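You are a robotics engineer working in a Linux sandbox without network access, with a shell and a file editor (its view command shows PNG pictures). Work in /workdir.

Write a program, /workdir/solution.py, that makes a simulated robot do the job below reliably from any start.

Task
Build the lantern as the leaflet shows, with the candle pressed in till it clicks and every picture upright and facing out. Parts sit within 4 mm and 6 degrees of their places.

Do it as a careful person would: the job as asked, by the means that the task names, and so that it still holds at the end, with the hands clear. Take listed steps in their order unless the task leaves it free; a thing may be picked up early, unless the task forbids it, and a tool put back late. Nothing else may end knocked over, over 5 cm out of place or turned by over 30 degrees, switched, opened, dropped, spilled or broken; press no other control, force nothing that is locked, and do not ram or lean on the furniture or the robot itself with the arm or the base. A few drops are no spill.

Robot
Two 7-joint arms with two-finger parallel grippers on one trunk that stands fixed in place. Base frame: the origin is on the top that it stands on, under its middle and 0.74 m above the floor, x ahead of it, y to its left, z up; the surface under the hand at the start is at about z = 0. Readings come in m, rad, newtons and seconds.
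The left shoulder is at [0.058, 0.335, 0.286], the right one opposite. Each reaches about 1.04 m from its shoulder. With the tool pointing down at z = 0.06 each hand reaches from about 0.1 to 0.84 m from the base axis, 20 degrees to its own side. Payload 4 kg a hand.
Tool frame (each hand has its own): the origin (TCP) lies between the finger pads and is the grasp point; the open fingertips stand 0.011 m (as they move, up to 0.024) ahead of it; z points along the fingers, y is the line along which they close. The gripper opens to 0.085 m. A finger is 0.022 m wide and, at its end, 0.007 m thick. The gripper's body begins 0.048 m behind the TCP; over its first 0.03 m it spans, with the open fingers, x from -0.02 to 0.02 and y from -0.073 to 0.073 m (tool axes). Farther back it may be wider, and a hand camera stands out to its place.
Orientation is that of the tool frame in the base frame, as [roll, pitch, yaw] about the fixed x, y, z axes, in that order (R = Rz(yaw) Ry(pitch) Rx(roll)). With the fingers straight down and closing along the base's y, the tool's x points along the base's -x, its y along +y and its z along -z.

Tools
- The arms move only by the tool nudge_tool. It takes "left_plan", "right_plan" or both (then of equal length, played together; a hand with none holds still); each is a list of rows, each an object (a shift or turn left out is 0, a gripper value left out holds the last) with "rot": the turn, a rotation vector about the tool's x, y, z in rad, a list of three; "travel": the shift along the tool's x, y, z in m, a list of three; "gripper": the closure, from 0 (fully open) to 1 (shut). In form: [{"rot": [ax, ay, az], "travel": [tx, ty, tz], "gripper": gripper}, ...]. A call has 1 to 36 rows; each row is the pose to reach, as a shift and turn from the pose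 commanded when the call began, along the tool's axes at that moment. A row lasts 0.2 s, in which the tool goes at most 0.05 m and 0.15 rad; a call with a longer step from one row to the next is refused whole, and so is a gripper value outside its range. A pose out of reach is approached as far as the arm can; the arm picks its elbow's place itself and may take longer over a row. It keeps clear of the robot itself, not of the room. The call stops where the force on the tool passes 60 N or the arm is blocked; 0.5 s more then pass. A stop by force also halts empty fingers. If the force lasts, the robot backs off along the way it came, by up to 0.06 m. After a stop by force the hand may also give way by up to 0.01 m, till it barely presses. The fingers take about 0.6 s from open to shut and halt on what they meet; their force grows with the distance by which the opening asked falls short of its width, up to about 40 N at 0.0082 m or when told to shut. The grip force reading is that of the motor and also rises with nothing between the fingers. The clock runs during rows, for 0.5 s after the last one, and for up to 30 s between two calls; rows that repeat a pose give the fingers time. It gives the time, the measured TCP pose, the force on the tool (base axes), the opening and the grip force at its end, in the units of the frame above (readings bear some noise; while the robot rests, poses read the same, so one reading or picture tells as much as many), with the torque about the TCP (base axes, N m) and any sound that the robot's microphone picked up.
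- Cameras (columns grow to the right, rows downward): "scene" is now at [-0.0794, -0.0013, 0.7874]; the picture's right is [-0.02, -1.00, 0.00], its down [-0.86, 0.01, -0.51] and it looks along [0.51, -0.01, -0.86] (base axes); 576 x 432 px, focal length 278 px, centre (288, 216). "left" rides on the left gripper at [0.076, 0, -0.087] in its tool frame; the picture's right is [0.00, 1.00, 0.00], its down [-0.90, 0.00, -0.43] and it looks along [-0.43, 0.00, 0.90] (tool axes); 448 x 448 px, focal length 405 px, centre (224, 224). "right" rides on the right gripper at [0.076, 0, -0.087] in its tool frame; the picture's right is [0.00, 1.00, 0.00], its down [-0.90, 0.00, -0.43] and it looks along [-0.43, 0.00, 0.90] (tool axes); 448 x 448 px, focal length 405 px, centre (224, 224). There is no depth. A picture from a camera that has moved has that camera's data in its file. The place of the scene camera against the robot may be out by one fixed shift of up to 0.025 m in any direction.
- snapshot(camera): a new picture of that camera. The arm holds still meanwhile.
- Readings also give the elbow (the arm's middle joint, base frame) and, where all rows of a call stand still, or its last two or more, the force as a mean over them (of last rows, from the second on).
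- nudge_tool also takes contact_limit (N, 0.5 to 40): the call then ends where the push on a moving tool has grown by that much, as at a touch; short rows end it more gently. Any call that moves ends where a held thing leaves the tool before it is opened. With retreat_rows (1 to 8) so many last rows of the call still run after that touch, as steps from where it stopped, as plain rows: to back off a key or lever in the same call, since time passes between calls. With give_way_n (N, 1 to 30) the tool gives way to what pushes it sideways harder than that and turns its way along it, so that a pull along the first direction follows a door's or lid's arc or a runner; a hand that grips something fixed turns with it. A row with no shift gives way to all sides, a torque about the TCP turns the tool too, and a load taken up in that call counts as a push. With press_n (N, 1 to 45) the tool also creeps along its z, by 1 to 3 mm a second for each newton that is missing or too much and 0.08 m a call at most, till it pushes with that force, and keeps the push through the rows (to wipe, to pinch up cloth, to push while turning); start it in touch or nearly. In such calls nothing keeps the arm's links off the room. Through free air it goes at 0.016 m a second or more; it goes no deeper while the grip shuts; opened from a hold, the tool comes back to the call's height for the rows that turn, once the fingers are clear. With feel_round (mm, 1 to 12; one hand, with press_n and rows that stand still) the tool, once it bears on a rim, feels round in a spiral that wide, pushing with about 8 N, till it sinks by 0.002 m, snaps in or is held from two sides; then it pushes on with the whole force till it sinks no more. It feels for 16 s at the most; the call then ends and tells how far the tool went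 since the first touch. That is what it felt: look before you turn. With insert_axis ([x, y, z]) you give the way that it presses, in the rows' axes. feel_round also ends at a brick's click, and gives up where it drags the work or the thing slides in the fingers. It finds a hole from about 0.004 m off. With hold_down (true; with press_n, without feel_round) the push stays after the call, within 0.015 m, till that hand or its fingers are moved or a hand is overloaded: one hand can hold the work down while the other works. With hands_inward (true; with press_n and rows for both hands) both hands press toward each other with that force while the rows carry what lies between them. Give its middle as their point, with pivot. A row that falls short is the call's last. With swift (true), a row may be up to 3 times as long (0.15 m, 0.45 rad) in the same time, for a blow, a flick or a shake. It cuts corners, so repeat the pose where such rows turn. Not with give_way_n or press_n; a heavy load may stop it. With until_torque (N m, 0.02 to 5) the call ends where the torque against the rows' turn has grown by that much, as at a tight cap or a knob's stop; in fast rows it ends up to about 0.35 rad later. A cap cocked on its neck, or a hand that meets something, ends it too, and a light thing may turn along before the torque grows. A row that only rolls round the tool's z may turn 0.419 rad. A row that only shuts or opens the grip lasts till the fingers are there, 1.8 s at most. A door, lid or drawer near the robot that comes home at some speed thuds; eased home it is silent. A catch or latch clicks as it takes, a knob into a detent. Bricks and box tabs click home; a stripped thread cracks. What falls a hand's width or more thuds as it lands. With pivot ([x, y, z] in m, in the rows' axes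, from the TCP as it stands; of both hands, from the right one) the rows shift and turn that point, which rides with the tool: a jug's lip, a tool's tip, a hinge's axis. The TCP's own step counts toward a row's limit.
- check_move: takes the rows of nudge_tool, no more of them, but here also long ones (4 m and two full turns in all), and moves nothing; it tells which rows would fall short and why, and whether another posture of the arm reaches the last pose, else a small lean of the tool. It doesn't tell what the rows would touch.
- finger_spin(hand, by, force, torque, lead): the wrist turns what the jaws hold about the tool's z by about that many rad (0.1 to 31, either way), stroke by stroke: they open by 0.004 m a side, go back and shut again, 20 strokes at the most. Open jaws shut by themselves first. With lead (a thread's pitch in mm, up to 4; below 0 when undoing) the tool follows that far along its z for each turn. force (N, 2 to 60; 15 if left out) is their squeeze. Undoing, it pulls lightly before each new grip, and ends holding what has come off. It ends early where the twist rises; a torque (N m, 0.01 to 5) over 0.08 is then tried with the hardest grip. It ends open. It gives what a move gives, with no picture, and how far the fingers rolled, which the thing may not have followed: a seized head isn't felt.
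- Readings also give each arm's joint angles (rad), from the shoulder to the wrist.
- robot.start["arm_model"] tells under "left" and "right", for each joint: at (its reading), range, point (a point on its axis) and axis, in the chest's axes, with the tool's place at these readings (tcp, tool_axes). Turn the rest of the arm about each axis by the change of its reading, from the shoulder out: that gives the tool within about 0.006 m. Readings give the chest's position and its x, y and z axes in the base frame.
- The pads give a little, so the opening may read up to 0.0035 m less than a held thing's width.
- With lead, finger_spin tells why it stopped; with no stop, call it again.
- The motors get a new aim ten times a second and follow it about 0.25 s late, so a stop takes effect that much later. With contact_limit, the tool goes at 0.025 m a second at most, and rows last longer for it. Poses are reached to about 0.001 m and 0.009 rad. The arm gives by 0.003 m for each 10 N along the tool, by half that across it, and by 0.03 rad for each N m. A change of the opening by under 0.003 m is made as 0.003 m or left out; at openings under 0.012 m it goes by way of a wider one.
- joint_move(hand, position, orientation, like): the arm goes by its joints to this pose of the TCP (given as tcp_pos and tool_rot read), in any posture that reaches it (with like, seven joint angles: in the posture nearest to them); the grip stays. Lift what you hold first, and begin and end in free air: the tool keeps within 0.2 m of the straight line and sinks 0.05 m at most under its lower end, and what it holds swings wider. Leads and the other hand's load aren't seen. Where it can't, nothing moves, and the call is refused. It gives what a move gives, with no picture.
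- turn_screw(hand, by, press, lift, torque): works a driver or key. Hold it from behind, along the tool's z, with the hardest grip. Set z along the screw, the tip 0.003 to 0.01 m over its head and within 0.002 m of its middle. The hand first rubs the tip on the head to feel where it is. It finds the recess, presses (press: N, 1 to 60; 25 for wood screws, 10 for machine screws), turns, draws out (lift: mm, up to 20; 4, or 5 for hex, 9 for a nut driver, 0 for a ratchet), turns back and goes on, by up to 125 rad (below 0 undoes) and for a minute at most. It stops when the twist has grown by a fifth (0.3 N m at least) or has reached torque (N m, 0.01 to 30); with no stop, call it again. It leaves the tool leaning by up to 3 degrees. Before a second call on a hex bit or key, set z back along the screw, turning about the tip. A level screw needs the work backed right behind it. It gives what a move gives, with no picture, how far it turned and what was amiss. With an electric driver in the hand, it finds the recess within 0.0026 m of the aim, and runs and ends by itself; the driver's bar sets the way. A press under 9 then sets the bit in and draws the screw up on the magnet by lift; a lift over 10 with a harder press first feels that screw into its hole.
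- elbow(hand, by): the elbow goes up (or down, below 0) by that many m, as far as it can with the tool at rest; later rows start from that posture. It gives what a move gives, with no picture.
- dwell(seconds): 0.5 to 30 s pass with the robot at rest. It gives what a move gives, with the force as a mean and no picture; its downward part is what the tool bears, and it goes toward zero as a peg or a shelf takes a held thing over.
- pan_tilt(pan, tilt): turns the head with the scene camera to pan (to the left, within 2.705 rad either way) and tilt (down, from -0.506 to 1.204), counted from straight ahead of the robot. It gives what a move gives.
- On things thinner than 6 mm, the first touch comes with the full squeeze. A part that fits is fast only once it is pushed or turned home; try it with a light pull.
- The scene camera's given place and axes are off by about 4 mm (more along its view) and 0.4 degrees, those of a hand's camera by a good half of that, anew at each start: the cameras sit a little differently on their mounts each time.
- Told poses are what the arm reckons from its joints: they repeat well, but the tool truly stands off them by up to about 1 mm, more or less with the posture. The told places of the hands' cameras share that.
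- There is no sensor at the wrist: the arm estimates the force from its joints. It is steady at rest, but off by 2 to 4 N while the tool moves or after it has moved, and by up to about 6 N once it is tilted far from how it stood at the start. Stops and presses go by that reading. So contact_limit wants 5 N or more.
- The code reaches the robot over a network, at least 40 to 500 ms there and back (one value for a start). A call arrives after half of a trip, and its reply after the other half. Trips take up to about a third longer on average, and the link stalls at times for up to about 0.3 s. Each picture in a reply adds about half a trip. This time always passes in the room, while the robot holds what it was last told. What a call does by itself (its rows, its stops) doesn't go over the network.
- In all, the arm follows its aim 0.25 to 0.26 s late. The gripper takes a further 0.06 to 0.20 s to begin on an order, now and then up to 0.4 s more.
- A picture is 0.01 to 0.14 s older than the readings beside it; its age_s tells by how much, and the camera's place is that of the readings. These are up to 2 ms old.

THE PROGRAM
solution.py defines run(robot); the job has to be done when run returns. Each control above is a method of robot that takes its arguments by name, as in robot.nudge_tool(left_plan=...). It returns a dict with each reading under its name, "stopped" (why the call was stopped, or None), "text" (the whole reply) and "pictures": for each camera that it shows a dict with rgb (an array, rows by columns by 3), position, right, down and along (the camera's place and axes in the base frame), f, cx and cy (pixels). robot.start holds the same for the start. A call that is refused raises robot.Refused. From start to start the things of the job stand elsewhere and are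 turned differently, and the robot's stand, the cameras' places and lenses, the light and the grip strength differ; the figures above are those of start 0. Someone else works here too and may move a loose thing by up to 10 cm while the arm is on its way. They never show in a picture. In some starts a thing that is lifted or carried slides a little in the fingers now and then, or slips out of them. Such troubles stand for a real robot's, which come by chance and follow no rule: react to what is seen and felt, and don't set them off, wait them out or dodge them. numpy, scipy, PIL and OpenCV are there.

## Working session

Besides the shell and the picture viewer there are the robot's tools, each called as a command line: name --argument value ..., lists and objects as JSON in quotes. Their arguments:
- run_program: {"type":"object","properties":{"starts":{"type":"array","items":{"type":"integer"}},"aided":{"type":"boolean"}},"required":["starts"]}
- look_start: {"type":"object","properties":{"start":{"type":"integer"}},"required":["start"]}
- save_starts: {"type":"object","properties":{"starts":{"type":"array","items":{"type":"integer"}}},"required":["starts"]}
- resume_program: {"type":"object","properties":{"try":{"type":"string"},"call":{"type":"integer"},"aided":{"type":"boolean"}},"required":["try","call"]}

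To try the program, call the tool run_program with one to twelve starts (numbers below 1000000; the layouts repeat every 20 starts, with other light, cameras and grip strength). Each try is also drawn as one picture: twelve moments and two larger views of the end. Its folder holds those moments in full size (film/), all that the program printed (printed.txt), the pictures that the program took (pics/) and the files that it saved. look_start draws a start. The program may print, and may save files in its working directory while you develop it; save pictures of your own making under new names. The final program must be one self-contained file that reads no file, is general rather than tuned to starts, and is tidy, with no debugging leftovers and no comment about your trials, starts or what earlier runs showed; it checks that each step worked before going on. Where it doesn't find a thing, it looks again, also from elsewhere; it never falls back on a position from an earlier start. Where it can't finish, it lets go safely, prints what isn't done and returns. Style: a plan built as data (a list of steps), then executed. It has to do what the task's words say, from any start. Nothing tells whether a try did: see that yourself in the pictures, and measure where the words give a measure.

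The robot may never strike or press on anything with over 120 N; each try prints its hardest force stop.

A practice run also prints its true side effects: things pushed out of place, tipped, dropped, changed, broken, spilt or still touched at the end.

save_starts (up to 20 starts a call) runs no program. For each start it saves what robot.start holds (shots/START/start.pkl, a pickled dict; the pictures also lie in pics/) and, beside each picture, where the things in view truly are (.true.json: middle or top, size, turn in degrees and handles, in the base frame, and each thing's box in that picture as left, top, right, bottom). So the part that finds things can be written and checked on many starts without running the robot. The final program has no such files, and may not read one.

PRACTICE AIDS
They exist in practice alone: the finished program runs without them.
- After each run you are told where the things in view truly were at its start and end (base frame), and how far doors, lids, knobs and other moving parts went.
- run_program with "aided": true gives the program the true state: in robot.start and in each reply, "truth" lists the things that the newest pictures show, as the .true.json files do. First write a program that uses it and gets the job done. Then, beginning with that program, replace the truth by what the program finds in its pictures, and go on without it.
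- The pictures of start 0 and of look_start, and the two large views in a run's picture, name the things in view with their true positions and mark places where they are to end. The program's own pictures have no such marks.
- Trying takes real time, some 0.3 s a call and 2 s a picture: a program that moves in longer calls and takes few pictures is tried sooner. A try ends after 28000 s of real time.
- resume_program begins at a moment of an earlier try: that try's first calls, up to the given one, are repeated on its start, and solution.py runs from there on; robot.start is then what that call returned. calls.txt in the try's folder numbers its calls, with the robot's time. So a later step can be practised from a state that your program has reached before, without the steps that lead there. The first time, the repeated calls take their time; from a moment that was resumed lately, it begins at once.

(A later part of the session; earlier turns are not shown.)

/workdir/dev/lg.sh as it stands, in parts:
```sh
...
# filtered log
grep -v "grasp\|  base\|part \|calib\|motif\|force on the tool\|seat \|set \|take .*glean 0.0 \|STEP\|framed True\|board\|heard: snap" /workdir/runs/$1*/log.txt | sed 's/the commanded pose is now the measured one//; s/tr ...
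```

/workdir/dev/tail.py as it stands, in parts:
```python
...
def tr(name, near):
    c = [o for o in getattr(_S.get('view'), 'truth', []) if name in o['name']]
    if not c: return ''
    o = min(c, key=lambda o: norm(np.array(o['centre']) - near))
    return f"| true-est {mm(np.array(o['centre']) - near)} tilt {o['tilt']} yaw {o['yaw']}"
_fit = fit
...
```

```bash
cd /workdir; for s in 43 44 45 46 47; do echo "== $s"; sed 's/the commanded pose is now the measured one//; s/true-est/t-e/; s/  */ /g' runs/028_start$s/log.txt | grep -A2 "MOVED base" | grep MOVED; sed 's/the commanded pose is now the measured one//; s/true-est/t-e/; s/  */ /g' runs/028_start$s/log.txt | grep "SHORT\|REFUSED\|blocked\|PRESSED\|PUT DOWN\|DISLODGED\|real\|lost\|left the tool\|LANTERN\|thud\| base [0-9]* \[0\.[0-4]" | cut -c1-150; done
```

```text
== 43
 121.0 MOVED base [ 10.3 -32.8 0. ] 0.06
 292.9 MOVED base [ 13.5 -34.7 0. ] 0.13
 576.2 MOVED base [ 54.4 -75.7 0. ] -0.04
 177.7 base 020 [0.1] [0. 0.] 0.0647 | t-e [-9.7 32.6 0. ] tilt 0 yaw -90.0
 237.5 base 026 [0.11] [0. 0.] 0.0647 | t-e [-9.7 32.6 0. ] tilt 0 yaw -90.0
 277.1 LANTERN FOUND [ 334.9 -138.7 8. ] r[0. 0. 0.001]
 312.1 base 036 [0.06] [0. 0.] 0.1262 | t-e [-13.4 35.2 0. ] tilt 0 yaw -90.0
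 354.5 LANTERN FOUND [ 334.9 -138.8 8. ] r[0. 0. 0.001]
 613.4 base 075 [0.11] [0. 0.] -0.0417 | t-e [-54.6 74.7 0. ] tilt 0 yaw -90.0
 684.4 LANTERN FOUND [ 334.6 -140.1 8. ] r[ 0. 0. -0.001]
 905.9 real 1249
== 44
 702.2 MOVED base [ 10.8 -74.5 0. ] -0.0
 872.3 MOVED base [-43.6 -12.3 0. ] -0.19
 756.5 base 075 [0.09] [0. 0.] -0.0027 | t-e [-10.6 74.2 0. ] tilt 0 yaw -90.0
 852.0 LANTERN FOUND [284.8 -40.1 8. ] r[ 0. 0. -0.002]
 904.5 base 092 [0.17] [0. 0.] -0.1851 
 971.4 base 098 [0.14] [0. 0.] -0.1851 | t-e [43.5 12.8 0. ] tilt 0 yaw -90.0
1063.2 LANTERN FOUND [284.9 -40.2 8. ] r[ 0. 0. -0.003]
1084.7 real 1479
== 45
 404.1 MOVED base [ 15.4 -36.3 0. ] -0.0
 610.7 MOVED base [ 14.2 -73.3 0. ] 0.0
 433.1 base 051 [0.09] [0. 0.] -0.0021 | t-e [-15.8 37.4 0. ] tilt 0 yaw -90.0
 478.1 LANTERN FOUND [285.4 -40. 8. ] r[ 0. 0. -0.002]
 690.5 base 075 [0.09] [0. 0.] -0.002 | t-e [-14.2 73.1 0. ] tilt 0 yaw -90.0
 710.8 base 078 [0.3] [0. 0.] -0.0059 | t-e [-0.3 11.4 0. ] tilt 0 yaw -90.0
 751.8 LANTERN FOUND [285.5 -38.8 8. ] r[ 0. 0. -0.002]
 878.6 real 1217
== 46
 330.5 MOVED base [ 0.7 -36.4 0. ] -0.04
 494.8 MOVED base [ 13.1 -50.5 0. ] 0.0
 359.1 base 044 [0.09] [0. 0.] -0.0399 | t-e [-1.2 36.5 0. ] tilt 0 yaw -90.0
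 405.3 LANTERN FOUND [334.5 -89.3 8. ] r[0. 0. 0.003]
 544.3 base 063 [0.08] [0. 0.] -0.0029 | t-e [-12.1 51.4 0. ] tilt 0 yaw -90.0
 582.7 LANTERN FOUND [334.6 -89.5 8. ] r[0. 0. 0.002]
 839.7 real 1152
== 47
 735.7 real 952
```

```bash
cd /workdir; cat mk.sh; wc -l src/*.py; cat src/a_geom.py src/b_models.py
```

```text
#!/bin/sh
cd /workdir; cat src/[a-e]_*.py "$@" > solution.py; python -m py_compile solution.py && wc -l solution.py
  185 src/a_geom.py
  142 src/b_models.py
  247 src/c_vision.py
  231 src/d_arm.py
  760 src/e_job.py
 1565 total
"""Builds the picture lantern from its kit, in the order of the leaflet.

Parts are found by their colour and measured by laying their shapes on the edges in the hand
cameras' pictures. Each step of PLAN takes one part, sets it in and checks that it sits.
"""
import itertools
from dataclasses import dataclass
from functools import lru_cache
from operator import itemgetter

import cv2
import numpy as np
from scipy.spatial import ConvexHull
from scipy.spatial.transform import Rotation

PI = np.pi
MM = 0.001
QUARTERS = (0.0, PI / 2, PI, -PI / 2)


class Mishap(Exception):
    """A step went wrong in a way that a fresh look may mend."""


class Stuck(Exception):
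    """The job cannot go on."""


# ---------------------------------------------------------------- poses (4 x 4 matrices)

def shift(x=0.0, y=0.0, z=0.0):
    T = np.eye(4)
    T[:3, 3] = x, y, z
    return T


def turn(x=0.0, y=0.0, z=0.0):
    T = np.eye(4)
    T[:3, :3] = cv2.Rodrigues(np.array([x, y, z], float))[0]
    return T


def twist(v):
    return shift(*v[:3]) @ turn(*v[3:])


def apply(T, points):
    return points @ T[:3, :3].T + T[:3, 3]


def rotvec(T):
    return Rotation.from_matrix(T[:3, :3]).as_rotvec()


def placed(T, position):
    """The orientation of T at another position."""
    return shift(*(position - T[:3, 3])) @ T


def raised(T, height):
    """T, lifted to that height if it is lower."""
    return shift(z=max(0.0, height - T[2, 3])) @ T


def norm(v):
    return np.linalg.norm(v, axis=-1)


def wrap(angle, period=2 * PI):
    return (angle + period / 2) % period - period / 2


def lean(tool):
    """The angle by which a tool points away from straight down."""
    return np.arccos(np.clip(-tool[2, 2], -1, 1))


def heading(tool):
    """The turn of a tool about the vertical."""
    return np.arctan2(-tool[1, 0] - tool[0, 1], tool[1, 1] - tool[0, 0])


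inv = np.linalg.inv
first = itemgetter(0)
DOWN = turn(y=PI)


# ---------------------------------------------------------------- shapes (given in mm)

def slab(x0, x1, y0, y1, z):
    return [(x0, y0, z), (x1, y0, z), (x1, y1, z), (x0, y1, z)]


def square(half, z, x=0.0, y=0.0):
    return slab(x - half, x + half, y - half, y + half, z)


def circle(radius, z):
    return [(radius * np.cos(a), radius * np.sin(a), z) for a in np.arange(24) * PI / 12]


def box(x0, x1, y0, y1, z0, z1):
    return slab(x0, x1, y0, y1, z0) + slab(x0, x1, y0, y1, z1)


def lathe(*profile):
    return [point for radius, z in profile for point in circle(radius, z)]


def fourfold(points):
    return [apply(turn(z=a), np.array(points, float)) for a in QUARTERS]


def along(a, b, spacing):
    """Evenly spaced points between a and b."""
    count = max(1, int(norm(b - a) / spacing))
    return a + np.outer(np.arange(count) + 0.5, b - a) / count


class Shape:
    """A union of convex solids. Pictures show the edges of the sharp ones, and the lines."""

    def __init__(self, sharp=(), plain=(), lines=(), spacing=2.0):
        self.corners = [np.array(solid, float) * MM for solid in (*sharp, *plain)]
        self.planes, edges, skin = [], [], []
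        for number, corners in enumerate(self.corners):
            hull = ConvexHull(corners)
            self.planes.append(np.unique(hull.equations.round(7), axis=0))
            for i, neighbours in enumerate(hull.neighbors):
                for j in neighbours[neighbours > i]:
                    n1, n2 = hull.equations[i, :3], hull.equations[j, :3]
                    a, b = corners[np.intersect1d(hull.simplices[i], hull.simplices[j])]
                    if n1 @ n2 < 0.9999:
                        skin += [a, b, *along(a, b, max(5 * MM, norm(b - a) / 20))]
                        if number < len(sharp):
                            edges.append((a, b, n1, n2 if n1 @ n2 > 0.8 else -n1))
        for line in lines:
            ring = np.array(line, float) * MM
            edges += [(a, b, (0, 0, 1), (0, 0, -1)) for a, b in zip(ring, np.roll(ring, 1, 0))]
        rows = []
        for a, b, n1, n2 in edges:
            points = along(a, b, spacing * MM)
            rows += [(point, (b - a) / len(points), n1, n2) for point in points]
        self.points, self.runs, self.left, self.right = np.array(rows).reshape(-1, 4, 3).transpose(1, 0, 2)
        self.skin = np.unique(skin, axis=0)
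        self.middle = (self.skin.min(0) + self.skin.max(0)) / 2
        self.radius = norm(self.skin - self.middle).max()

    def hides(self, eye, points):
        """Which sight lines from the eye to the points pass through the shape."""
        hidden = np.zeros(len(points), bool)
        for planes in self.planes:
            out = planes[:, :3] @ eye + planes[:, 3] + 0.02 * MM
            rate = (points - eye) @ planes[:, :3].T
            cross = -out / np.where(np.abs(rate) < 1e-12, 1e-12, rate)
            enter = np.where(rate <= -1e-12, cross, 0.0).max(1)
            leave = np.where(rate <= -1e-12, 1.0, cross).min(1)
            hidden |= enter < np.minimum(leave, 1.0)
        return hidden

    def distance(self, points):
        """A lower bound of each point's distance from the shape, below 0 inside it."""
        return np.min([(points @ planes[:, :3].T + planes[:, 3]).max(1) for planes in self.planes], axis=0)


@dataclass(eq=False)
class Thing:
    """A shape at a pose in the base frame."""
    shape: Shape
    pose: np.ndarray
    colour: str = ""

    @property
    def middle(self):
        return apply(self.pose, self.shape.middle)

    def gap(self, others):
        """About the least distance to any of the others."""
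        least = 0.1
        for other in others:
            if norm(self.middle - other.middle) - self.shape.radius - other.shape.radius < least:
                M = inv(other.pose) @ self.pose
                least = min(least, other.shape.distance(apply(M, self.shape.skin)).min(),
                            self.shape.distance(apply(inv(M), other.shape.skin)).min())
        return least


# ---------------------------------------------------------------- the kit and the gripper

BOARD_TOP = 0.008
HOLE = 42
GROUND = Thing(Shape(plain=[box(-1000, 1000, -1000, 1000, -100, 0)]), np.eye(4))
BOARD = Shape(plain=[box(-150, 150, -380, 380, 0, 8)], lines=[slab(-150, 150, -380, 380, 8)], spacing=8)
TRUNK = Thing(Shape(plain=[lathe((95, 0), (95, 850))]
                    + [np.add(lathe((65, 0), (65, 360)), (58, y, 0)) for y in (-335, 335)]), np.eye(4))
PARKED_ARM = Shape(plain=[lathe((85, -600), (85, 30)), box(0, 115, -40, 40, -140, -60)])
LEAFLET_ZONE = Shape(plain=[slab(160, 450, -400, 400, 0) + slab(295, 450, -400, 400, 280)])
BASE = Shape(plain=[square(57.4, 0) + square(57.4, 24) + square(56, 26), lathe((14.9, 26), (14.9, 34))],
             lines=[square(57.6, 25), circle(15, 34), *fourfold(square(5.5, 26, HOLE, HOLE))])
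POST = Shape([*fourfold(slab(1.8, 8, 1.8, 8, 18) + slab(1.8, 8, 1.8, 8, 103.5) + slab(3.2, 7.3, 3.2, 7.3, 107.4)),
              square(5, 0) + square(5.4, 18), square(4, 18) + square(4, 107.4)])
PANEL = Shape([box(-1.5, 1.5, -37.5, 37.5, 0, 88)], spacing=1.5)
CANDLE = Shape([lathe((19, 8), (19, 27.8), (17.8, 29)), lathe((10.5, 0), (10.5, 8)),
                lathe((3.2, 29), (6, 35), (4, 44.5), (1, 52))])
ROOF = Shape([square(61, 11) + square(9.5, 41)], spacing=3,
             plain=[*fourfold(box(53, 56, -56, 56, 0, 11)), lathe((9, 41), (9, 58)),
                    lathe((10.8, 58), (10.3, 61), (3, 67))])


def draw_motif():
    """The ink of a panel's picture (two trees, a house, the moon), by z and y + 40 in mm."""
    ink = np.zeros((88, 80), np.float32)
    for outline in ([(-19, 63), (-28, 20), (-10, 20)], [(-6, 52), (-11, 22), (-1, 22)],
                    [(15, 42), (4, 31), (6, 16), (25, 16), (27, 31)], [(19, 75), (22, 68), (17, 61), (20, 68)]):
        cv2.fillPoly(ink, [np.int32(outline) + [40, 0]], 1.0)
    return cv2.GaussianBlur(ink, (0, 0), 1.5)


MOTIF = draw_motif()


def fingertip(opening):
    """How far the fingertips stand ahead of the TCP."""
    return 0.057 * np.sqrt(1 - ((opening / 2 - 0.005) / 0.057) ** 2) - 0.033


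@lru_cache(maxsize=None)
def finger_shape(opening):
    """The fingers in the tool frame at an opening in mm."""
    w, tip = opening / 2, fingertip(opening * MM) / MM
    pad = box(-11, 11, w, w + 7.5, tip - 38, tip)
    link = slab(-14, 14, w + 6, w + 11, tip - 18) + slab(-14, 14, w + 1, w + 19, tip - 44)
    knuckle = slab(-20, 20, w + 1, w + 19, tip - 44) + slab(-20, 20, 5, 70, -80)
    return Shape(plain=[np.array(solid) * [1, side, 1] for solid in (pad, link, knuckle) for side in (1, -1)])


def fingers(tool, opening):
    return Thing(finger_shape(round(opening / MM)), tool)


PALM = Shape(plain=[box(-20, 20, -45, 45, -80, -48), lathe((51, -300), (51, -80)), box(40, 98, -26, 26, -127, -76)])


def hand(tool, opening):
    """The fingers, and the gripper's body with the wrist and the camera."""
    return [fingers(tool, opening), Thing(PALM, tool)]


def gap(things, others):
    return min(thing.gap(others) for thing in things)


@dataclass(eq=False)
class Grip:
    """A way to hold a part: the tool's pose on it, and the fingers' opening on it and on the way."""
    pose: np.ndarray
    width: float
    opening: float
    cost: float

    @property
    def squeeze(self):
        """The opening to ask for: shut, but gently across a panel, which only the very fingertips hold."""
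        return self.width - 0.004 if self.width > 0.07 else 0.0

    def holds(self, opening):
        return (self.width + self.squeeze) / 2 < opening < self.width + 0.004


def grips(pivots, reach, width, opening, headings, tilts, cost=0.0):
    """Grips that tilt about a pivot in the part, which lies that far ahead of the TCP; lengths in mm."""
    return [Grip(turn(z=h) @ shift(*np.multiply(pivot, MM)) @ DOWN @ turn(y=t) @ shift(z=-reach * MM),
                 width * MM, opening * MM, cost)
            for pivot in pivots for h in headings for t in sorted({*tilts, *(-t for t in tilts)})]


def mirrored(*places):
    """Pivots at these distances to either side and heights."""
    return sorted({(side * x, 0, z) for x, z in places for side in (1, -1)})


@dataclass(eq=False)
class Kind:
    """A kind of part. Its frame stands at its foot, z up; a panel's picture faces its x."""
    name: str
    shape: Shape
    colour: str
    count: int
    turns: tuple        # turns about z that leave it as good as before
    grips: list
    lead: float         # length of the guided way into its seat
    depth: float        # how far past its seat the hand aims; below 0 it slides the rest by itself
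    push: float         # force that sets it in
    crown: float        # height of the face that the fingertips may press on
    holder: Shape = None


SLIGHT = (0.0, 0.12, 0.25, 0.4)
ALL_ROUND = SLIGHT + tuple(np.arange(2, 10.5) * PI / 10)
ENDS, FACES, TWELFTHS = (0.0, PI), (PI / 2, -PI / 2), tuple(np.arange(12) * PI / 6)
PANEL_RIM = mirrored((0, 74), (14, 74), (26, 76), (26, 60), (26, 44), (26, 28), (26, 12), (0, 14))
KINDS = {kind.name: kind for kind in (
    Kind("base", BASE, "brown", 1, QUARTERS, [], 0, 0, 0, 0),
    Kind("roof", ROOF, "brown", 1, QUARTERS,
         grips([(0, 0, 59)], 6, 21.6, 50, QUARTERS, SLIGHT + (0.6, 0.8))
         + grips([(0, 0, 59)], 6, 21.6, 36, TWELFTHS, SLIGHT + (0.6, 0.8), 1)
         + [grip for y, z, reach, tilt in ((54.5, 9.5, 24, PI), (54.5, 5.5, 24, PI - 0.4))
            for grip in grips([(0, y, z)], reach, 3, 14, QUARTERS, (tilt,), 5 - z / 2)
            for grip in (grip, Grip(grip.pose @ turn(z=PI), grip.width, grip.opening, grip.cost))],
         0.008, 0.007, 10, 0.067),
    Kind("post", POST, "brown", 4, QUARTERS,
         grips([(0, 0, 90)], 4, 16, 34, QUARTERS, SLIGHT)
         + [grip for z in (90, 75, 50, 40, 28) for reach in (16, 23) for grip in
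            grips([(0, 0, z)], reach, 16, 27, QUARTERS, ALL_ROUND + (0.8,), 0.5 + abs(z - 50) / 100 + reach / 100)],
         0.018, 0.007, 12, 0.1075, Shape(plain=[square(9.5, 0) + square(9.5, 17.9)])),
    Kind("panel", PANEL, "white", 4, (0.0,),
         grips([(0, 0, 58)], 4, 3, 25, FACES, SLIGHT) + grips([(0, 0, 74)], 4, 3, 25, FACES, SLIGHT, 0.8)
         + [grip for reach in (6, 20) for grip in grips(PANEL_RIM, reach, 3, 15, FACES, ALL_ROUND, 1 + reach / 20)]
         + [grip for z in (44, 32, 56, 20, 68, 12) for reach, tilt in ((6, 0), (10.7, 0), (13.4, 0.25), (16.3, 0.5))
            for grip in grips([(0, 0, z)], reach, 75, 84, ENDS, (PI / 2 - tilt, PI / 2 + tilt),
                              1 + abs(z - 44) / 40 + reach / 10)],
         0.090, -0.020, 12, 0.088, Shape(plain=[box(-4.5, 4.5, -41, 41, 0, 12)])),
    Kind("candle", CANDLE, "white", 1, tuple(np.arange(8) * PI / 4),
         grips([(0, 0, 19)], 10, 38, 66, QUARTERS, SLIGHT)
         + grips([(0, 0, 18)], 12, 38, 50, TWELFTHS, ALL_ROUND, 0.5),
         0.008, 0.012, 25, 0.029, Shape(plain=[lathe((15, 0), (15, 7))])),
)}
```

```bash
cd /workdir; cat src/c_vision.py src/d_arm.py
```

```text
# ---------------------------------------------------------------- seeing

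class View:
    """One picture. With an arm, it takes that arm's camera correction and is partly hidden by its fingers."""

    def __init__(self, picture, arm=None):
        axes = np.array([picture[k] for k in ("right", "down", "along")]).T
        self.told = shift(*picture["position"]) @ turn(*rotvec(axes))
        self.arm = arm
        self.fingers = [fingers(arm.tool, arm.opening)] if arm else []
        self.f, self.centre = picture["f"], np.array([picture["cx"], picture["cy"]]) - 0.5
        rgb = cv2.GaussianBlur(np.asarray(picture["rgb"], np.float32), (0, 0), 0.8)
        self.size = np.array(rgb.shape[1::-1])
        self.contrast = rgb @ np.float32([[0.3, 1.5, 0], [0.4, -1.5, 0.7], [0.3, 0, -0.7]])
        log = np.log(rgb + 8)
        tone = np.array([log[..., 0] - log[..., 1], log[..., 2] - log[..., 1], log.mean(2)])
        board = tone[0] < np.percentile(tone[0], 2) + 0.12
        red, blue, self.light = tone - np.median(tone[:, board], axis=1)[:, None, None]
        green = red < 0.1
        brown = ~green & (self.light < np.minimum(4 * red - 1.35, 0.35))
        glare = (red > 0.25) & (blue > -0.05) & (self.light < 0.45)
        self.colours = dict(green=green, brown=brown | glare, white=~green & ~brown & (red - blue < 0.28))

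    @property
    def camera(self):
        return self.told @ self.arm.mount if self.arm else self.told

    def pixels(self, seen):
        """The pixels of points given in the camera's frame."""
        return self.f * seen[..., :2] / np.maximum(seen[..., 2:], 1e-3) + self.centre

    def project(self, points):
        return self.pixels(apply(inv(self.camera), points))

    def ground(self, pixels, height):
        """Where the sight lines through the pixels meet a level plane."""
        rays = np.c_[(pixels - self.centre) / self.f, np.ones(len(pixels))] @ self.camera[:3, :3].T
        return self.camera[:3, 3] + rays * (height - self.camera[2, 3]) / rays[:, 2:]

    def read(self, image, points):
        """The values of an image at the points' pixels; outside it, those of its rim."""
        at = np.clip(self.project(points) + 0.5, 0, self.size - 1).astype(int)
        return image[at[..., 1], at[..., 0]]

    def cover(self, things):
        """The pixels that the things may take up."""
        mask = np.zeros(self.light.shape, np.uint8)
        for thing in things:
            for corners in thing.shape.corners:
                seen = apply(inv(self.camera) @ thing.pose, corners)
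                if seen[:, 2].max() > 0.01:
                    outline = self.pixels(seen[seen[:, 2] > 0.01]).clip(-4000, 4000)
                    cv2.fillConvexPoly(mask, cv2.convexHull(np.int32(outline.round())), 1)
        return cv2.dilate(mask, np.ones((7, 7), np.uint8)) > 0

    def stray_edges(self, things):
        """The pixels close to edges that the things do not account for."""
        contrast = cv2.morphologyEx(self.light, cv2.MORPH_GRADIENT, np.ones((5, 5), np.uint8))
        known = np.zeros(self.light.shape, np.uint8)
        columns, rows = np.int32(self.project(self.samples(things, [])[0]).round()).T
        known[rows, columns] = 1
        return (contrast > 0.25) & (cv2.dilate(known, np.ones((9, 9), np.uint8)) == 0)

    def evidence(self, colour, others):
        """1 where something new has that colour, -1 where nothing has, 0 where that can't be told."""
        alike = [thing for thing in others if thing.colour == colour]
        image = np.where(self.colours[colour], 1.0, np.where(self.cover(others), 0.0, -1.0))
        image[self.cover(alike)] = 0
        smooth = [thing for thing in alike if thing.shape in (BASE, ROOF)]
        if smooth:
            image[self.cover(smooth) & self.stray_edges(others) & self.colours[colour]] = 1
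        image[self.cover(self.fingers + [thing for thing in alike if thing not in smooth])] = 0
        image = cv2.GaussianBlur(np.float32(image), (0, 0), 1.0)
        image[[0, -1]] = image[:, [0, -1]] = 0
        return image

    def free(self, points, others):
        """Which points lie in the picture and behind none of the others."""
        at = self.project(points)
        free = (at > 4).all(1) & (at < self.size - 5).all(1)
        for other in self.fingers + list(others):
            local = inv(other.pose)
            free[free] = ~other.shape.hides(apply(local, self.camera[:3, 3]), apply(local, points[free]))
        return free

    def samples(self, things, others):
        """The points and runs of the things' edges that this picture should show."""
        points, runs = [], []
        for thing in things:
            shape = thing.shape
            sight = (inv(thing.pose) @ self.camera)[:3, 3] - shape.points
            outline = (sight * shape.left).sum(1) * (sight * shape.right).sum(1) < 0
            points.append(apply(thing.pose, shape.points[outline]))
            runs.append(shape.runs[outline] @ thing.pose[:3, :3].T)
        points, runs = np.vstack(points), np.vstack(runs)
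        free = self.free(points, [*things, *others])
        return points[free], runs[free]

    def match(self, points, runs, M, reach):
        """Find the picture's edge beside each sample; M takes the samples into the camera's frame."""
        at = self.pixels(apply(M, points))
        run = self.pixels(apply(M, points + runs)) - at
        length = norm(run) + 1e-9
        across = run[:, ::-1] * [1, -1] / length[:, None]
        steps = np.arange(-reach - 1, reach + 1.1, 0.5)
        profile = np.mean([cv2.remap(self.contrast, np.float32((at + s * run)[:, None] + steps[:, None] * across[:, None]),
                                     None, cv2.INTER_CUBIC, borderMode=cv2.BORDER_REPLICATE)
                           for s in (-0.3, 0.0, 0.3)], axis=0)
        slope = norm(profile[:, 2:] - profile[:, :-2])
        before, here, after, steps = slope[:, :-2], slope[:, 1:-1], slope[:, 2:], steps[2:-2]
        merit = np.sqrt(here) * ((here >= before) & (here > after)) * np.exp(-(steps / reach) ** 2)
        best = np.arange(len(at)), merit.argmax(1)
        before, here, after = before[best], here[best], after[best]
        offset = steps[best[1]] + 0.25 * (after - before) / np.maximum(2 * here - before - after, 1e-6)
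        length = np.minimum(length, 4.0) / 4
        weight = (merit[best] > 0) * np.clip((here - 2) / 6, 0, 1) * length
        return at + np.clip(offset, -reach, reach)[:, None] * across, across, weight, length


def adjust(things, views, others, to_camera, spread, reaches):
    """Find the numbers x, expected within spread, that lay the things' edges on those of the pictures.

    to_camera(x, view) takes the things into that camera's frame. Also gives the share of edges found.
    """
    spread = np.array(spread, float)
    x = np.zeros(len(spread))
    used = [(view, *view.samples(things, others)) for view in views]
    used = [entry for entry in used if len(entry[1]) >= 20]
    if not used:
        return x, 0.0
    for reach in reaches:
        found = [view.match(points, runs, to_camera(x * spread, view), reach) for view, points, runs in used]
        target, across, weight, length = map(np.concatenate, zip(*found))

        def miss(x):
            at = [view.pixels(apply(to_camera(x * spread, view), points)) for view, points, _ in used]
            return ((np.vstack(at) - target) * across).sum(1)

        error = miss(x)
        slopes = np.stack([miss(x + 0.01 * unit) - error for unit in np.eye(len(x))], 1) / 0.01
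        step = np.zeros(len(x))
        for scale in np.geomspace(reach / 2, 0.5 + reach / 10, 6):
            trust = weight / (1 + ((error + slopes @ step) / scale) ** 2)
            step = -np.linalg.solve(slopes.T * trust @ slopes + np.eye(len(x)), slopes.T @ (trust * error) + x)
        x += step
    return x * spread, float(weight @ np.exp(-miss(x) ** 2) / length.sum())


def fit(things, views, others, frame, spread, reaches=(5, 3, 2, 2)):
    """The move that lays the things, as one body, on the pictures, and the share of their edges found.

    spread holds the doubt in shift along and turn about the axes of frame.
    """
    back = inv(frame)
    x, share = adjust(things, views, others, lambda x, view: inv(view.camera) @ frame @ twist(x) @ back,
                      spread, reaches)
    return frame @ twist(x) @ back, share


def grid(centre, radius, depth=0.0):
    """Points 5 mm apart round a centre, that far to the sides and that far up and down."""
    axes = [np.arange(-half, half + MM, 0.005) for half in (radius, radius, depth)]
    return centre + np.stack(np.meshgrid(*axes), -1).reshape(-1, 3)


@lru_cache(maxsize=None)
def probes(shape):
    """Points just inside a shape's surface, and points just outside it."""
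    rng = np.random.default_rng(0)
    points = rng.uniform(shape.skin.min(0) - 7 * MM, shape.skin.max(0) + 7 * MM, (20000, 3))
    distance = shape.distance(points)
    return points[(distance < 0) & (distance > -4 * MM)][:100], points[(distance > 3 * MM) & (distance < 7 * MM)][:100]


def search(kind, views, others, spots, standing):
    """Likely poses of a part with its middle near one of the spots, best first, by its colour in the pictures."""
    rng = np.random.default_rng(0)
    shape = kind.shape
    maps = [(view, view.evidence(kind.colour, others)) for view in views]

    def merit(R, t):
        inside, outside = (points @ R.as_matrix().transpose(0, 2, 1) + t[:, None]
                           for points in np.subtract(probes(shape), shape.middle))
        total = sum(view.read(image, inside).mean(1) - 0.5 * view.read(image, outside).clip(0).mean(1)
                    for view, image in maps)
        return total - len(maps) * np.maximum(0, -inside[..., 2].min(1)) / 0.01

    if standing:
        spots = spots * [1, 1, 0] + [0, 0, BOARD_TOP + shape.middle[2]]
    votes = np.array([view.read(cv2.dilate(image, np.ones((5, 5))), spots) for view, image in maps])
    spots = spots[(votes.min(0) > -0.5) & ((votes > 0.5).sum(0) >= min(2, len(maps)))]
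    if not len(spots):
        return []
    count = min(40000, 60 * len(spots))
    t = spots[rng.integers(len(spots), size=count)]
    R = Rotation.from_rotvec(rng.uniform(-PI, PI, (count, 1)) * [0, 0, 1])
    if not standing:
        tips = np.where(rng.random((count, 1)) < 0.5, rng.choice(QUARTERS, (count, 1)), rng.uniform(0, PI, (count, 1)))
        spins = np.where(rng.random((count, 1)) < 0.6, 0.0, rng.uniform(-PI, PI, (count, 1)))
        R = R * Rotation.from_rotvec(tips * [0, 1, 0]) * Rotation.from_rotvec(spins * [0, 0, 1])
    scores = np.concatenate([merit(R[i:i + 2000], t[i:i + 2000]) for i in range(0, count, 2000)])
    chosen = []
    for i in np.argsort(-scores)[:5000]:
        if len(chosen) < 60 and (norm(t[chosen] - t[i]) < 0.03).sum() < (3 if standing else 12):
            chosen.append(i)
    R, t, scores = R[chosen], t[chosen], scores[chosen]
    free = np.array([[1, 1, 0], [0, 0, 1]]) if standing else np.ones((2, 3))
    for size in np.geomspace(0.006, 0.0004, 150):
        moves = rng.normal(0, size, (2, len(t), 3)) * free[:, None] * (rng.random((2, len(t), 3)) < 0.5)
        R2, t2 = Rotation.from_rotvec(moves[1] * 30) * R, t + moves[0]
        scores2 = merit(R2, t2)
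        better = scores2 > scores
        R = Rotation.from_quat(np.where(better[:, None], R2.as_quat(), R.as_quat()))
        t, scores = np.where(better[:, None], t2, t), np.maximum(scores, scores2)
    return [shift(*t[i]) @ turn(*R[int(i)].as_rotvec()) @ shift(*-shape.middle)
            for i in np.argsort(-scores) if scores[i] > 0.15]


def shows_holes(pose, view):
    """Whether a view shows the four dark post holes of a base at that pose."""
    holes = np.array([[x, y, 26] for x in (-HOLE, HOLE) for y in (-HOLE, HOLE)]) * MM
    dark = view.read(cv2.erode(view.light, np.ones((7, 7))), apply(pose, holes))
    return np.median(view.read(view.light, apply(pose, holes * [0.65, 0.65, 1])) - dark) > 0.6


def motif_score(pose, view, others):
    """How well a view shows the motif, upright, on the x face of a panel at that pose: up to 1."""
    eye = (inv(pose) @ view.camera)[:3, 3] - PANEL.middle
    y, z = np.mgrid[-31:32:2, 15:80:2].reshape(2, -1)
    points = apply(pose, np.c_[np.full(len(y), 1.5), y, z] * MM)
    free = view.free(points, others)
    if eye[0] < 0.15 * norm(eye) or free.mean() < 0.4:
        return 0.0
    y, z = y[free], z[free]
    shading = np.linalg.qr(np.c_[y ** 0, y, z, z * z, z ** 3])[0]
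    inks = [MOTIF[z + dz, y + dy + 40] for dy in (-2, 0, 2) for dz in (-3, 0, 3)]
    seen, *inks = (v - shading @ (shading.T @ v) for v in (-view.read(view.light, points[free]), *inks))
    return max(seen @ ink / norm(ink) for ink in inks) / np.hypot(norm(seen), 0.02 * np.sqrt(len(y)))


def read_picture(pose, views, others, least=0.52):
    """A panel's pose with its picture upright on its x face, or None if the picture isn't seen."""
    ways = [pose @ flip @ turn(z=a) for flip in (np.eye(4), shift(z=0.088) @ turn(x=PI)) for a in (0, PI)]
    scores = [max((motif_score(way, view, others) for view in views), default=0.0) for way in ways]
    return ways[np.argmax(scores)] if max(scores) > least else None


# ---------------------------------------------------------------- moving

TRAVEL = 0.26
PARKS = {"left": (0.38, 0.26, 0.30), "right": (0.30, -0.58, 0.30)}
ELBOW_ROOM = {"left": 0.415, "right": 0.70}
EYE, GAZE = np.array([0.076, 0.0, -0.087]), np.array([-0.43, 0.0, 0.903])


def viewpoints(point, distance, like):
    """Poses of a tool that points like that, with its camera looking at a point from a distance."""
    return [placed(like, point) @ turn(z=angle) @ shift(*-EYE - distance * GAZE) for angle in TWELFTHS]


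class Link:
    """The line to the robot; it keeps the last readings and what has been heard."""

    def __init__(self, robot):
        self.robot, self.readings, self.clicked = robot, robot.start, False

    def call(self, control, tries=1, **arguments):
        try:
            reply = getattr(self.robot, control)(**arguments)
        except self.robot.Refused as refusal:
            if tries > 1:
                return self.call(control, tries - 1, **arguments)
            raise Mishap(f"{control} was refused: {refusal}") from refusal
        if "left_tcp_pos" in reply:
            self.readings = reply
        heard = [line for line in reply["text"].splitlines() if line.startswith("heard")]
        self.clicked |= any("snap" in line or "click" in line for line in heard)
        return reply


class Arm:
    """One arm with its gripper and camera."""

    def __init__(self, link, name):
        self.link, self.name, self.side = link, name, 1 if name == "left" else -1
        start = link.robot.start
        model = {key: np.array(start["arm_model"][name][key], float)
                 for key in ("at", "range", "point", "axis", "tcp", "tool_axes")}
        chest = shift(*start["chest position"]) @ turn(*rotvec(np.array(start["chest axes"]).T))
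        self.rest, self.limits = model["at"], model["range"]
        self.points = apply(chest, model["point"])
        self.axes = model["axis"] @ chest[:3, :3].T / norm(model["axis"])[:, None]
        self.rest_tool = chest @ shift(*model["tcp"]) @ turn(*rotvec(model["tool_axes"].T))
        self.home = shift(*PARKS[name]) @ turn(z=self.side * PI / 2) @ DOWN
        self.aim = self.tool            # the pose last commanded
        self.mount = np.eye(4)          # the camera's true pose against its told one
        self.held = self.grip = None    # the part in the hand, and how it was taken
        self.grasp = None               # its pose in the tool frame
        self.pickup = None              # where the tool took it, if it stood upright there

    @property
    def tool(self):
        readings = self.link.readings
        angles = Rotation.from_euler("xyz", readings[self.name + "_tool_rot"])
        return shift(*readings[self.name + "_tcp_pos"]) @ turn(*angles.as_rotvec())

    @property
    def opening(self):
        return float(np.clip(self.link.readings[self.name + "_grip_width"], 0, 0.085))

    @property
    def hand(self):
        return hand(self.tool, self.opening)

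    def forward(self, angles):
        """The tool's pose and the joints' points and axes at these joint angles."""
        T, points, axes = np.eye(4), [], []
        for point, axis, angle in zip(self.points, self.axes, angles - self.rest):
            points.append(apply(T, point))
            axes.append(T[:3, :3] @ axis)
            T = T @ shift(*point) @ turn(*axis * angle) @ shift(*-point)
        return T @ self.rest_tool, np.array(points), np.array(axes)

    def swing(self, T):
        """The first and last joint's angles for a tool pose, with the elbow up."""
        x, y, _ = T[:3, 3] - 0.31 * T[:3, 2] - self.points[0]
        shoulder = np.arctan2(-self.side * y, x)
        return shoulder, wrap(PI - self.side * heading(T) - shoulder)

    def posture(self, T):
        """Joint angles that reach a pose with the elbow up and the arm not far out to the side, or None."""
        shoulder, wrist = self.swing(T)
        angles = np.array([shoulder, 0.5, 0.0, 1.7, 0.0, 0.9, wrist])
        for _ in range(40):
            tool, points, axes = self.forward(angles)
            error = np.r_[T[:3, 3] - tool[:3, 3], 0.3 * rotvec(T @ inv(tool)), -0.05 * angles[2]]
            if norm(error) < 2e-4:
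                inside = (angles > self.limits[:, 0] + 0.04) & (angles < self.limits[:, 1] - 0.04)
                tucked = (self.side * points[:, 1]).max() < ELBOW_ROOM[self.name]
                return angles if inside.all() and abs(angles[6]) < 2.8 and tucked else None
            slopes = np.vstack([np.cross(axes, tool[:3, 3] - points).T, 0.3 * axes.T, 0.05 * np.eye(7)[2]])
            step = np.linalg.solve(slopes.T @ slopes + 1e-5 * np.eye(7), slopes.T @ error)
            angles = angles + step * min(1.0, 0.4 / np.abs(step).max())
        return None

    def reaches(self, *poses):
        return all(self.posture(T) is not None for T in poses)

    def route(self, start, goal, step):
        """Poses on the straight way to a goal, turning the way round that the wrist allows."""
        spin = self.side * (sum(self.swing(start)) - sum(self.swing(goal)))
        tip = Rotation.align_vectors([goal[:3, 2]], [start[:3, 2]])[0].as_rotvec()
        roll = wrap(rotvec(inv(turn(*tip) @ start) @ goal)[2] + spin) - spin
        way = goal[:3, 3] - start[:3, 3]
        count = int(max(norm(way) / step, (abs(roll) + norm(tip)) / 0.13)) + 1
        return [placed(turn(*s * tip) @ start @ turn(z=s * roll), start[:3, 3] + s * way)
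                for s in np.arange(1, count + 1) / count]

    def send(self, poses, **options):
        """Play poses as rows. Tells why the tool did not get to the last one, if it did not."""
        moves = [inv(self.aim) @ T for T in poses]
        rows = [{"travel": move[:3, 3].tolist(), "rot": rotvec(move).tolist()} for move in moves]
        stopped = self.link.call("nudge_tool", **{self.name + "_plan": rows}, **options)["stopped"]
        miss = inv(self.tool) @ poses[-1]
        if not stopped and (norm(miss[:3, 3]) > 0.02 or norm(rotvec(miss)) > 0.08):
            stopped = "out of reach"
        self.aim = self.tool if stopped else poses[-1]
        self.check_hold()
        return stopped

    def glide(self, goal, step=0.03):
        """Go to a pose in a straight line."""
        poses = self.route(self.aim, goal, step)
        for i in range(0, len(poses), 18):
            stopped = self.send(poses[i:i + 18])
            if stopped:
                raise Mishap(f"the {self.name} arm fell short: {stopped}")

    def slide(self, way, step=0.03):
        """Shift the tool along the base's axes."""
        self.glide(shift(*way) @ self.aim, step)

    def feel(self, way, force):
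        """Shift the tool slowly till it pushes with that force. Tells whether it came to that."""
        start, way = self.aim, np.array(way, float)
        count = min(36, int(norm(way) / 0.004) + 1)
        stopped = self.send([shift(*way * i / count) @ start for i in range(1, count + 1)], contact_limit=force)
        if stopped:
            self.aim = shift(*way * (way @ (self.tool - start)[:3, 3]) / (way @ way)) @ start
        return bool(stopped)

    @property
    def safe_height(self):
        return TRAVEL + 0.06 * bool(self.held)

    def rise(self):
        """Lift the hand to the height of travel, or as near it as the arm gets."""
        if self.aim[2, 3] < self.safe_height - 0.02:
            stopped = self.send(self.route(self.aim, raised(self.aim, self.safe_height), 0.03))
            if stopped and self.aim[2, 3] < 0.2:
                raise Mishap(f"the {self.name} arm could not rise: {stopped}")

    def jump(self, T):
        """Go to above a pose, high over everything: by the joints, or else in a straight line."""
        T = next((raised(T, z) for z in (self.safe_height, TRAVEL) if self.reaches(raised(T, z))), None)
        if T is None:
            raise Mishap(f"the {self.name} arm cannot reach there")
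        self.rise()
        try:
            stopped = self.link.call("joint_move", tries=2, hand=self.name, position=T[:3, 3].tolist(),
                                     orientation=Rotation.from_matrix(T[:3, :3]).as_euler("xyz").tolist(),
                                     like=self.posture(T).tolist())["stopped"]
        except Mishap:
            return self.glide(T)
        self.aim = self.tool if stopped else T
        self.check_hold()
        if stopped:
            raise Mishap(f"the {self.name} arm was stopped: {stopped}")

    def park(self):
        if norm((self.tool - self.home)[:3, 3]) > 0.03:
            self.jump(self.home)

    def stroke(self, tool, way, press):
        """Lower the shut fingertips to a pose, onto something or beside it, and shift them bit by bit."""
        self.jump(tool)
        self.set_opening(0.0)
        self.glide(shift(z=0.04) @ tool)
        if self.feel([0, 0, -0.04 - 0.015 * press], 6) == press:
            if press:
                self.slide([0, 0, -0.001])
            for _ in range(12):
                if self.feel(way / 12, 9):
                    break
        self.rise()

    def set_opening(self, opening):
        self.link.call("nudge_tool", **{self.name + "_plan": [{"gripper": float(1 - min(opening / 0.085, 1))}]})

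    def check_hold(self):
        """Keep the held part's pose up to date, and notice when it has gone."""
        part = self.held
        if part:
            part.pose = self.tool @ self.grasp
            if not self.grip.holds(min(self.opening, self.grip.width)):
                self.held, part.lost = None, True
                raise Mishap(f"the {part.kind.name} slipped out of the {self.name} hand")

    def look(self):
        return View(self.link.call("snapshot", camera=self.name)["pictures"][self.name], self)

    def can_look(self, T, obstacles):
        poses = T, raised(T, TRAVEL)
        return self.reaches(*poses) and all(gap(hand(pose, 0.085), obstacles) > 0.015 for pose in poses)

    def vantages(self, point, distance, count, obstacles, like=DOWN):
        """Up to count poses within reach, spread round a point, from which the camera looks at it."""
        poses = [T for T in viewpoints(point, distance, like) if self.can_look(T, obstacles)]
        poses.sort(key=lambda T: -sum(self.swing(T)))
        return [poses[i] for i in sorted({int((k + 0.5) * len(poses) / count) for k in range(count)}) if poses]

    def look_from(self, poses):
        """Pictures, with the fingers wide open, from those of the poses that the arm gets to."""
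        views, near = [], False
        for T in poses:
            try:
                if not near:
                    self.jump(T)
                if self.opening < 0.08:
                    self.set_opening(0.085)
                self.glide(T, step=0.04)
                views.append(self.look())
                near = True
            except Mishap:
                near = False
        return views
```

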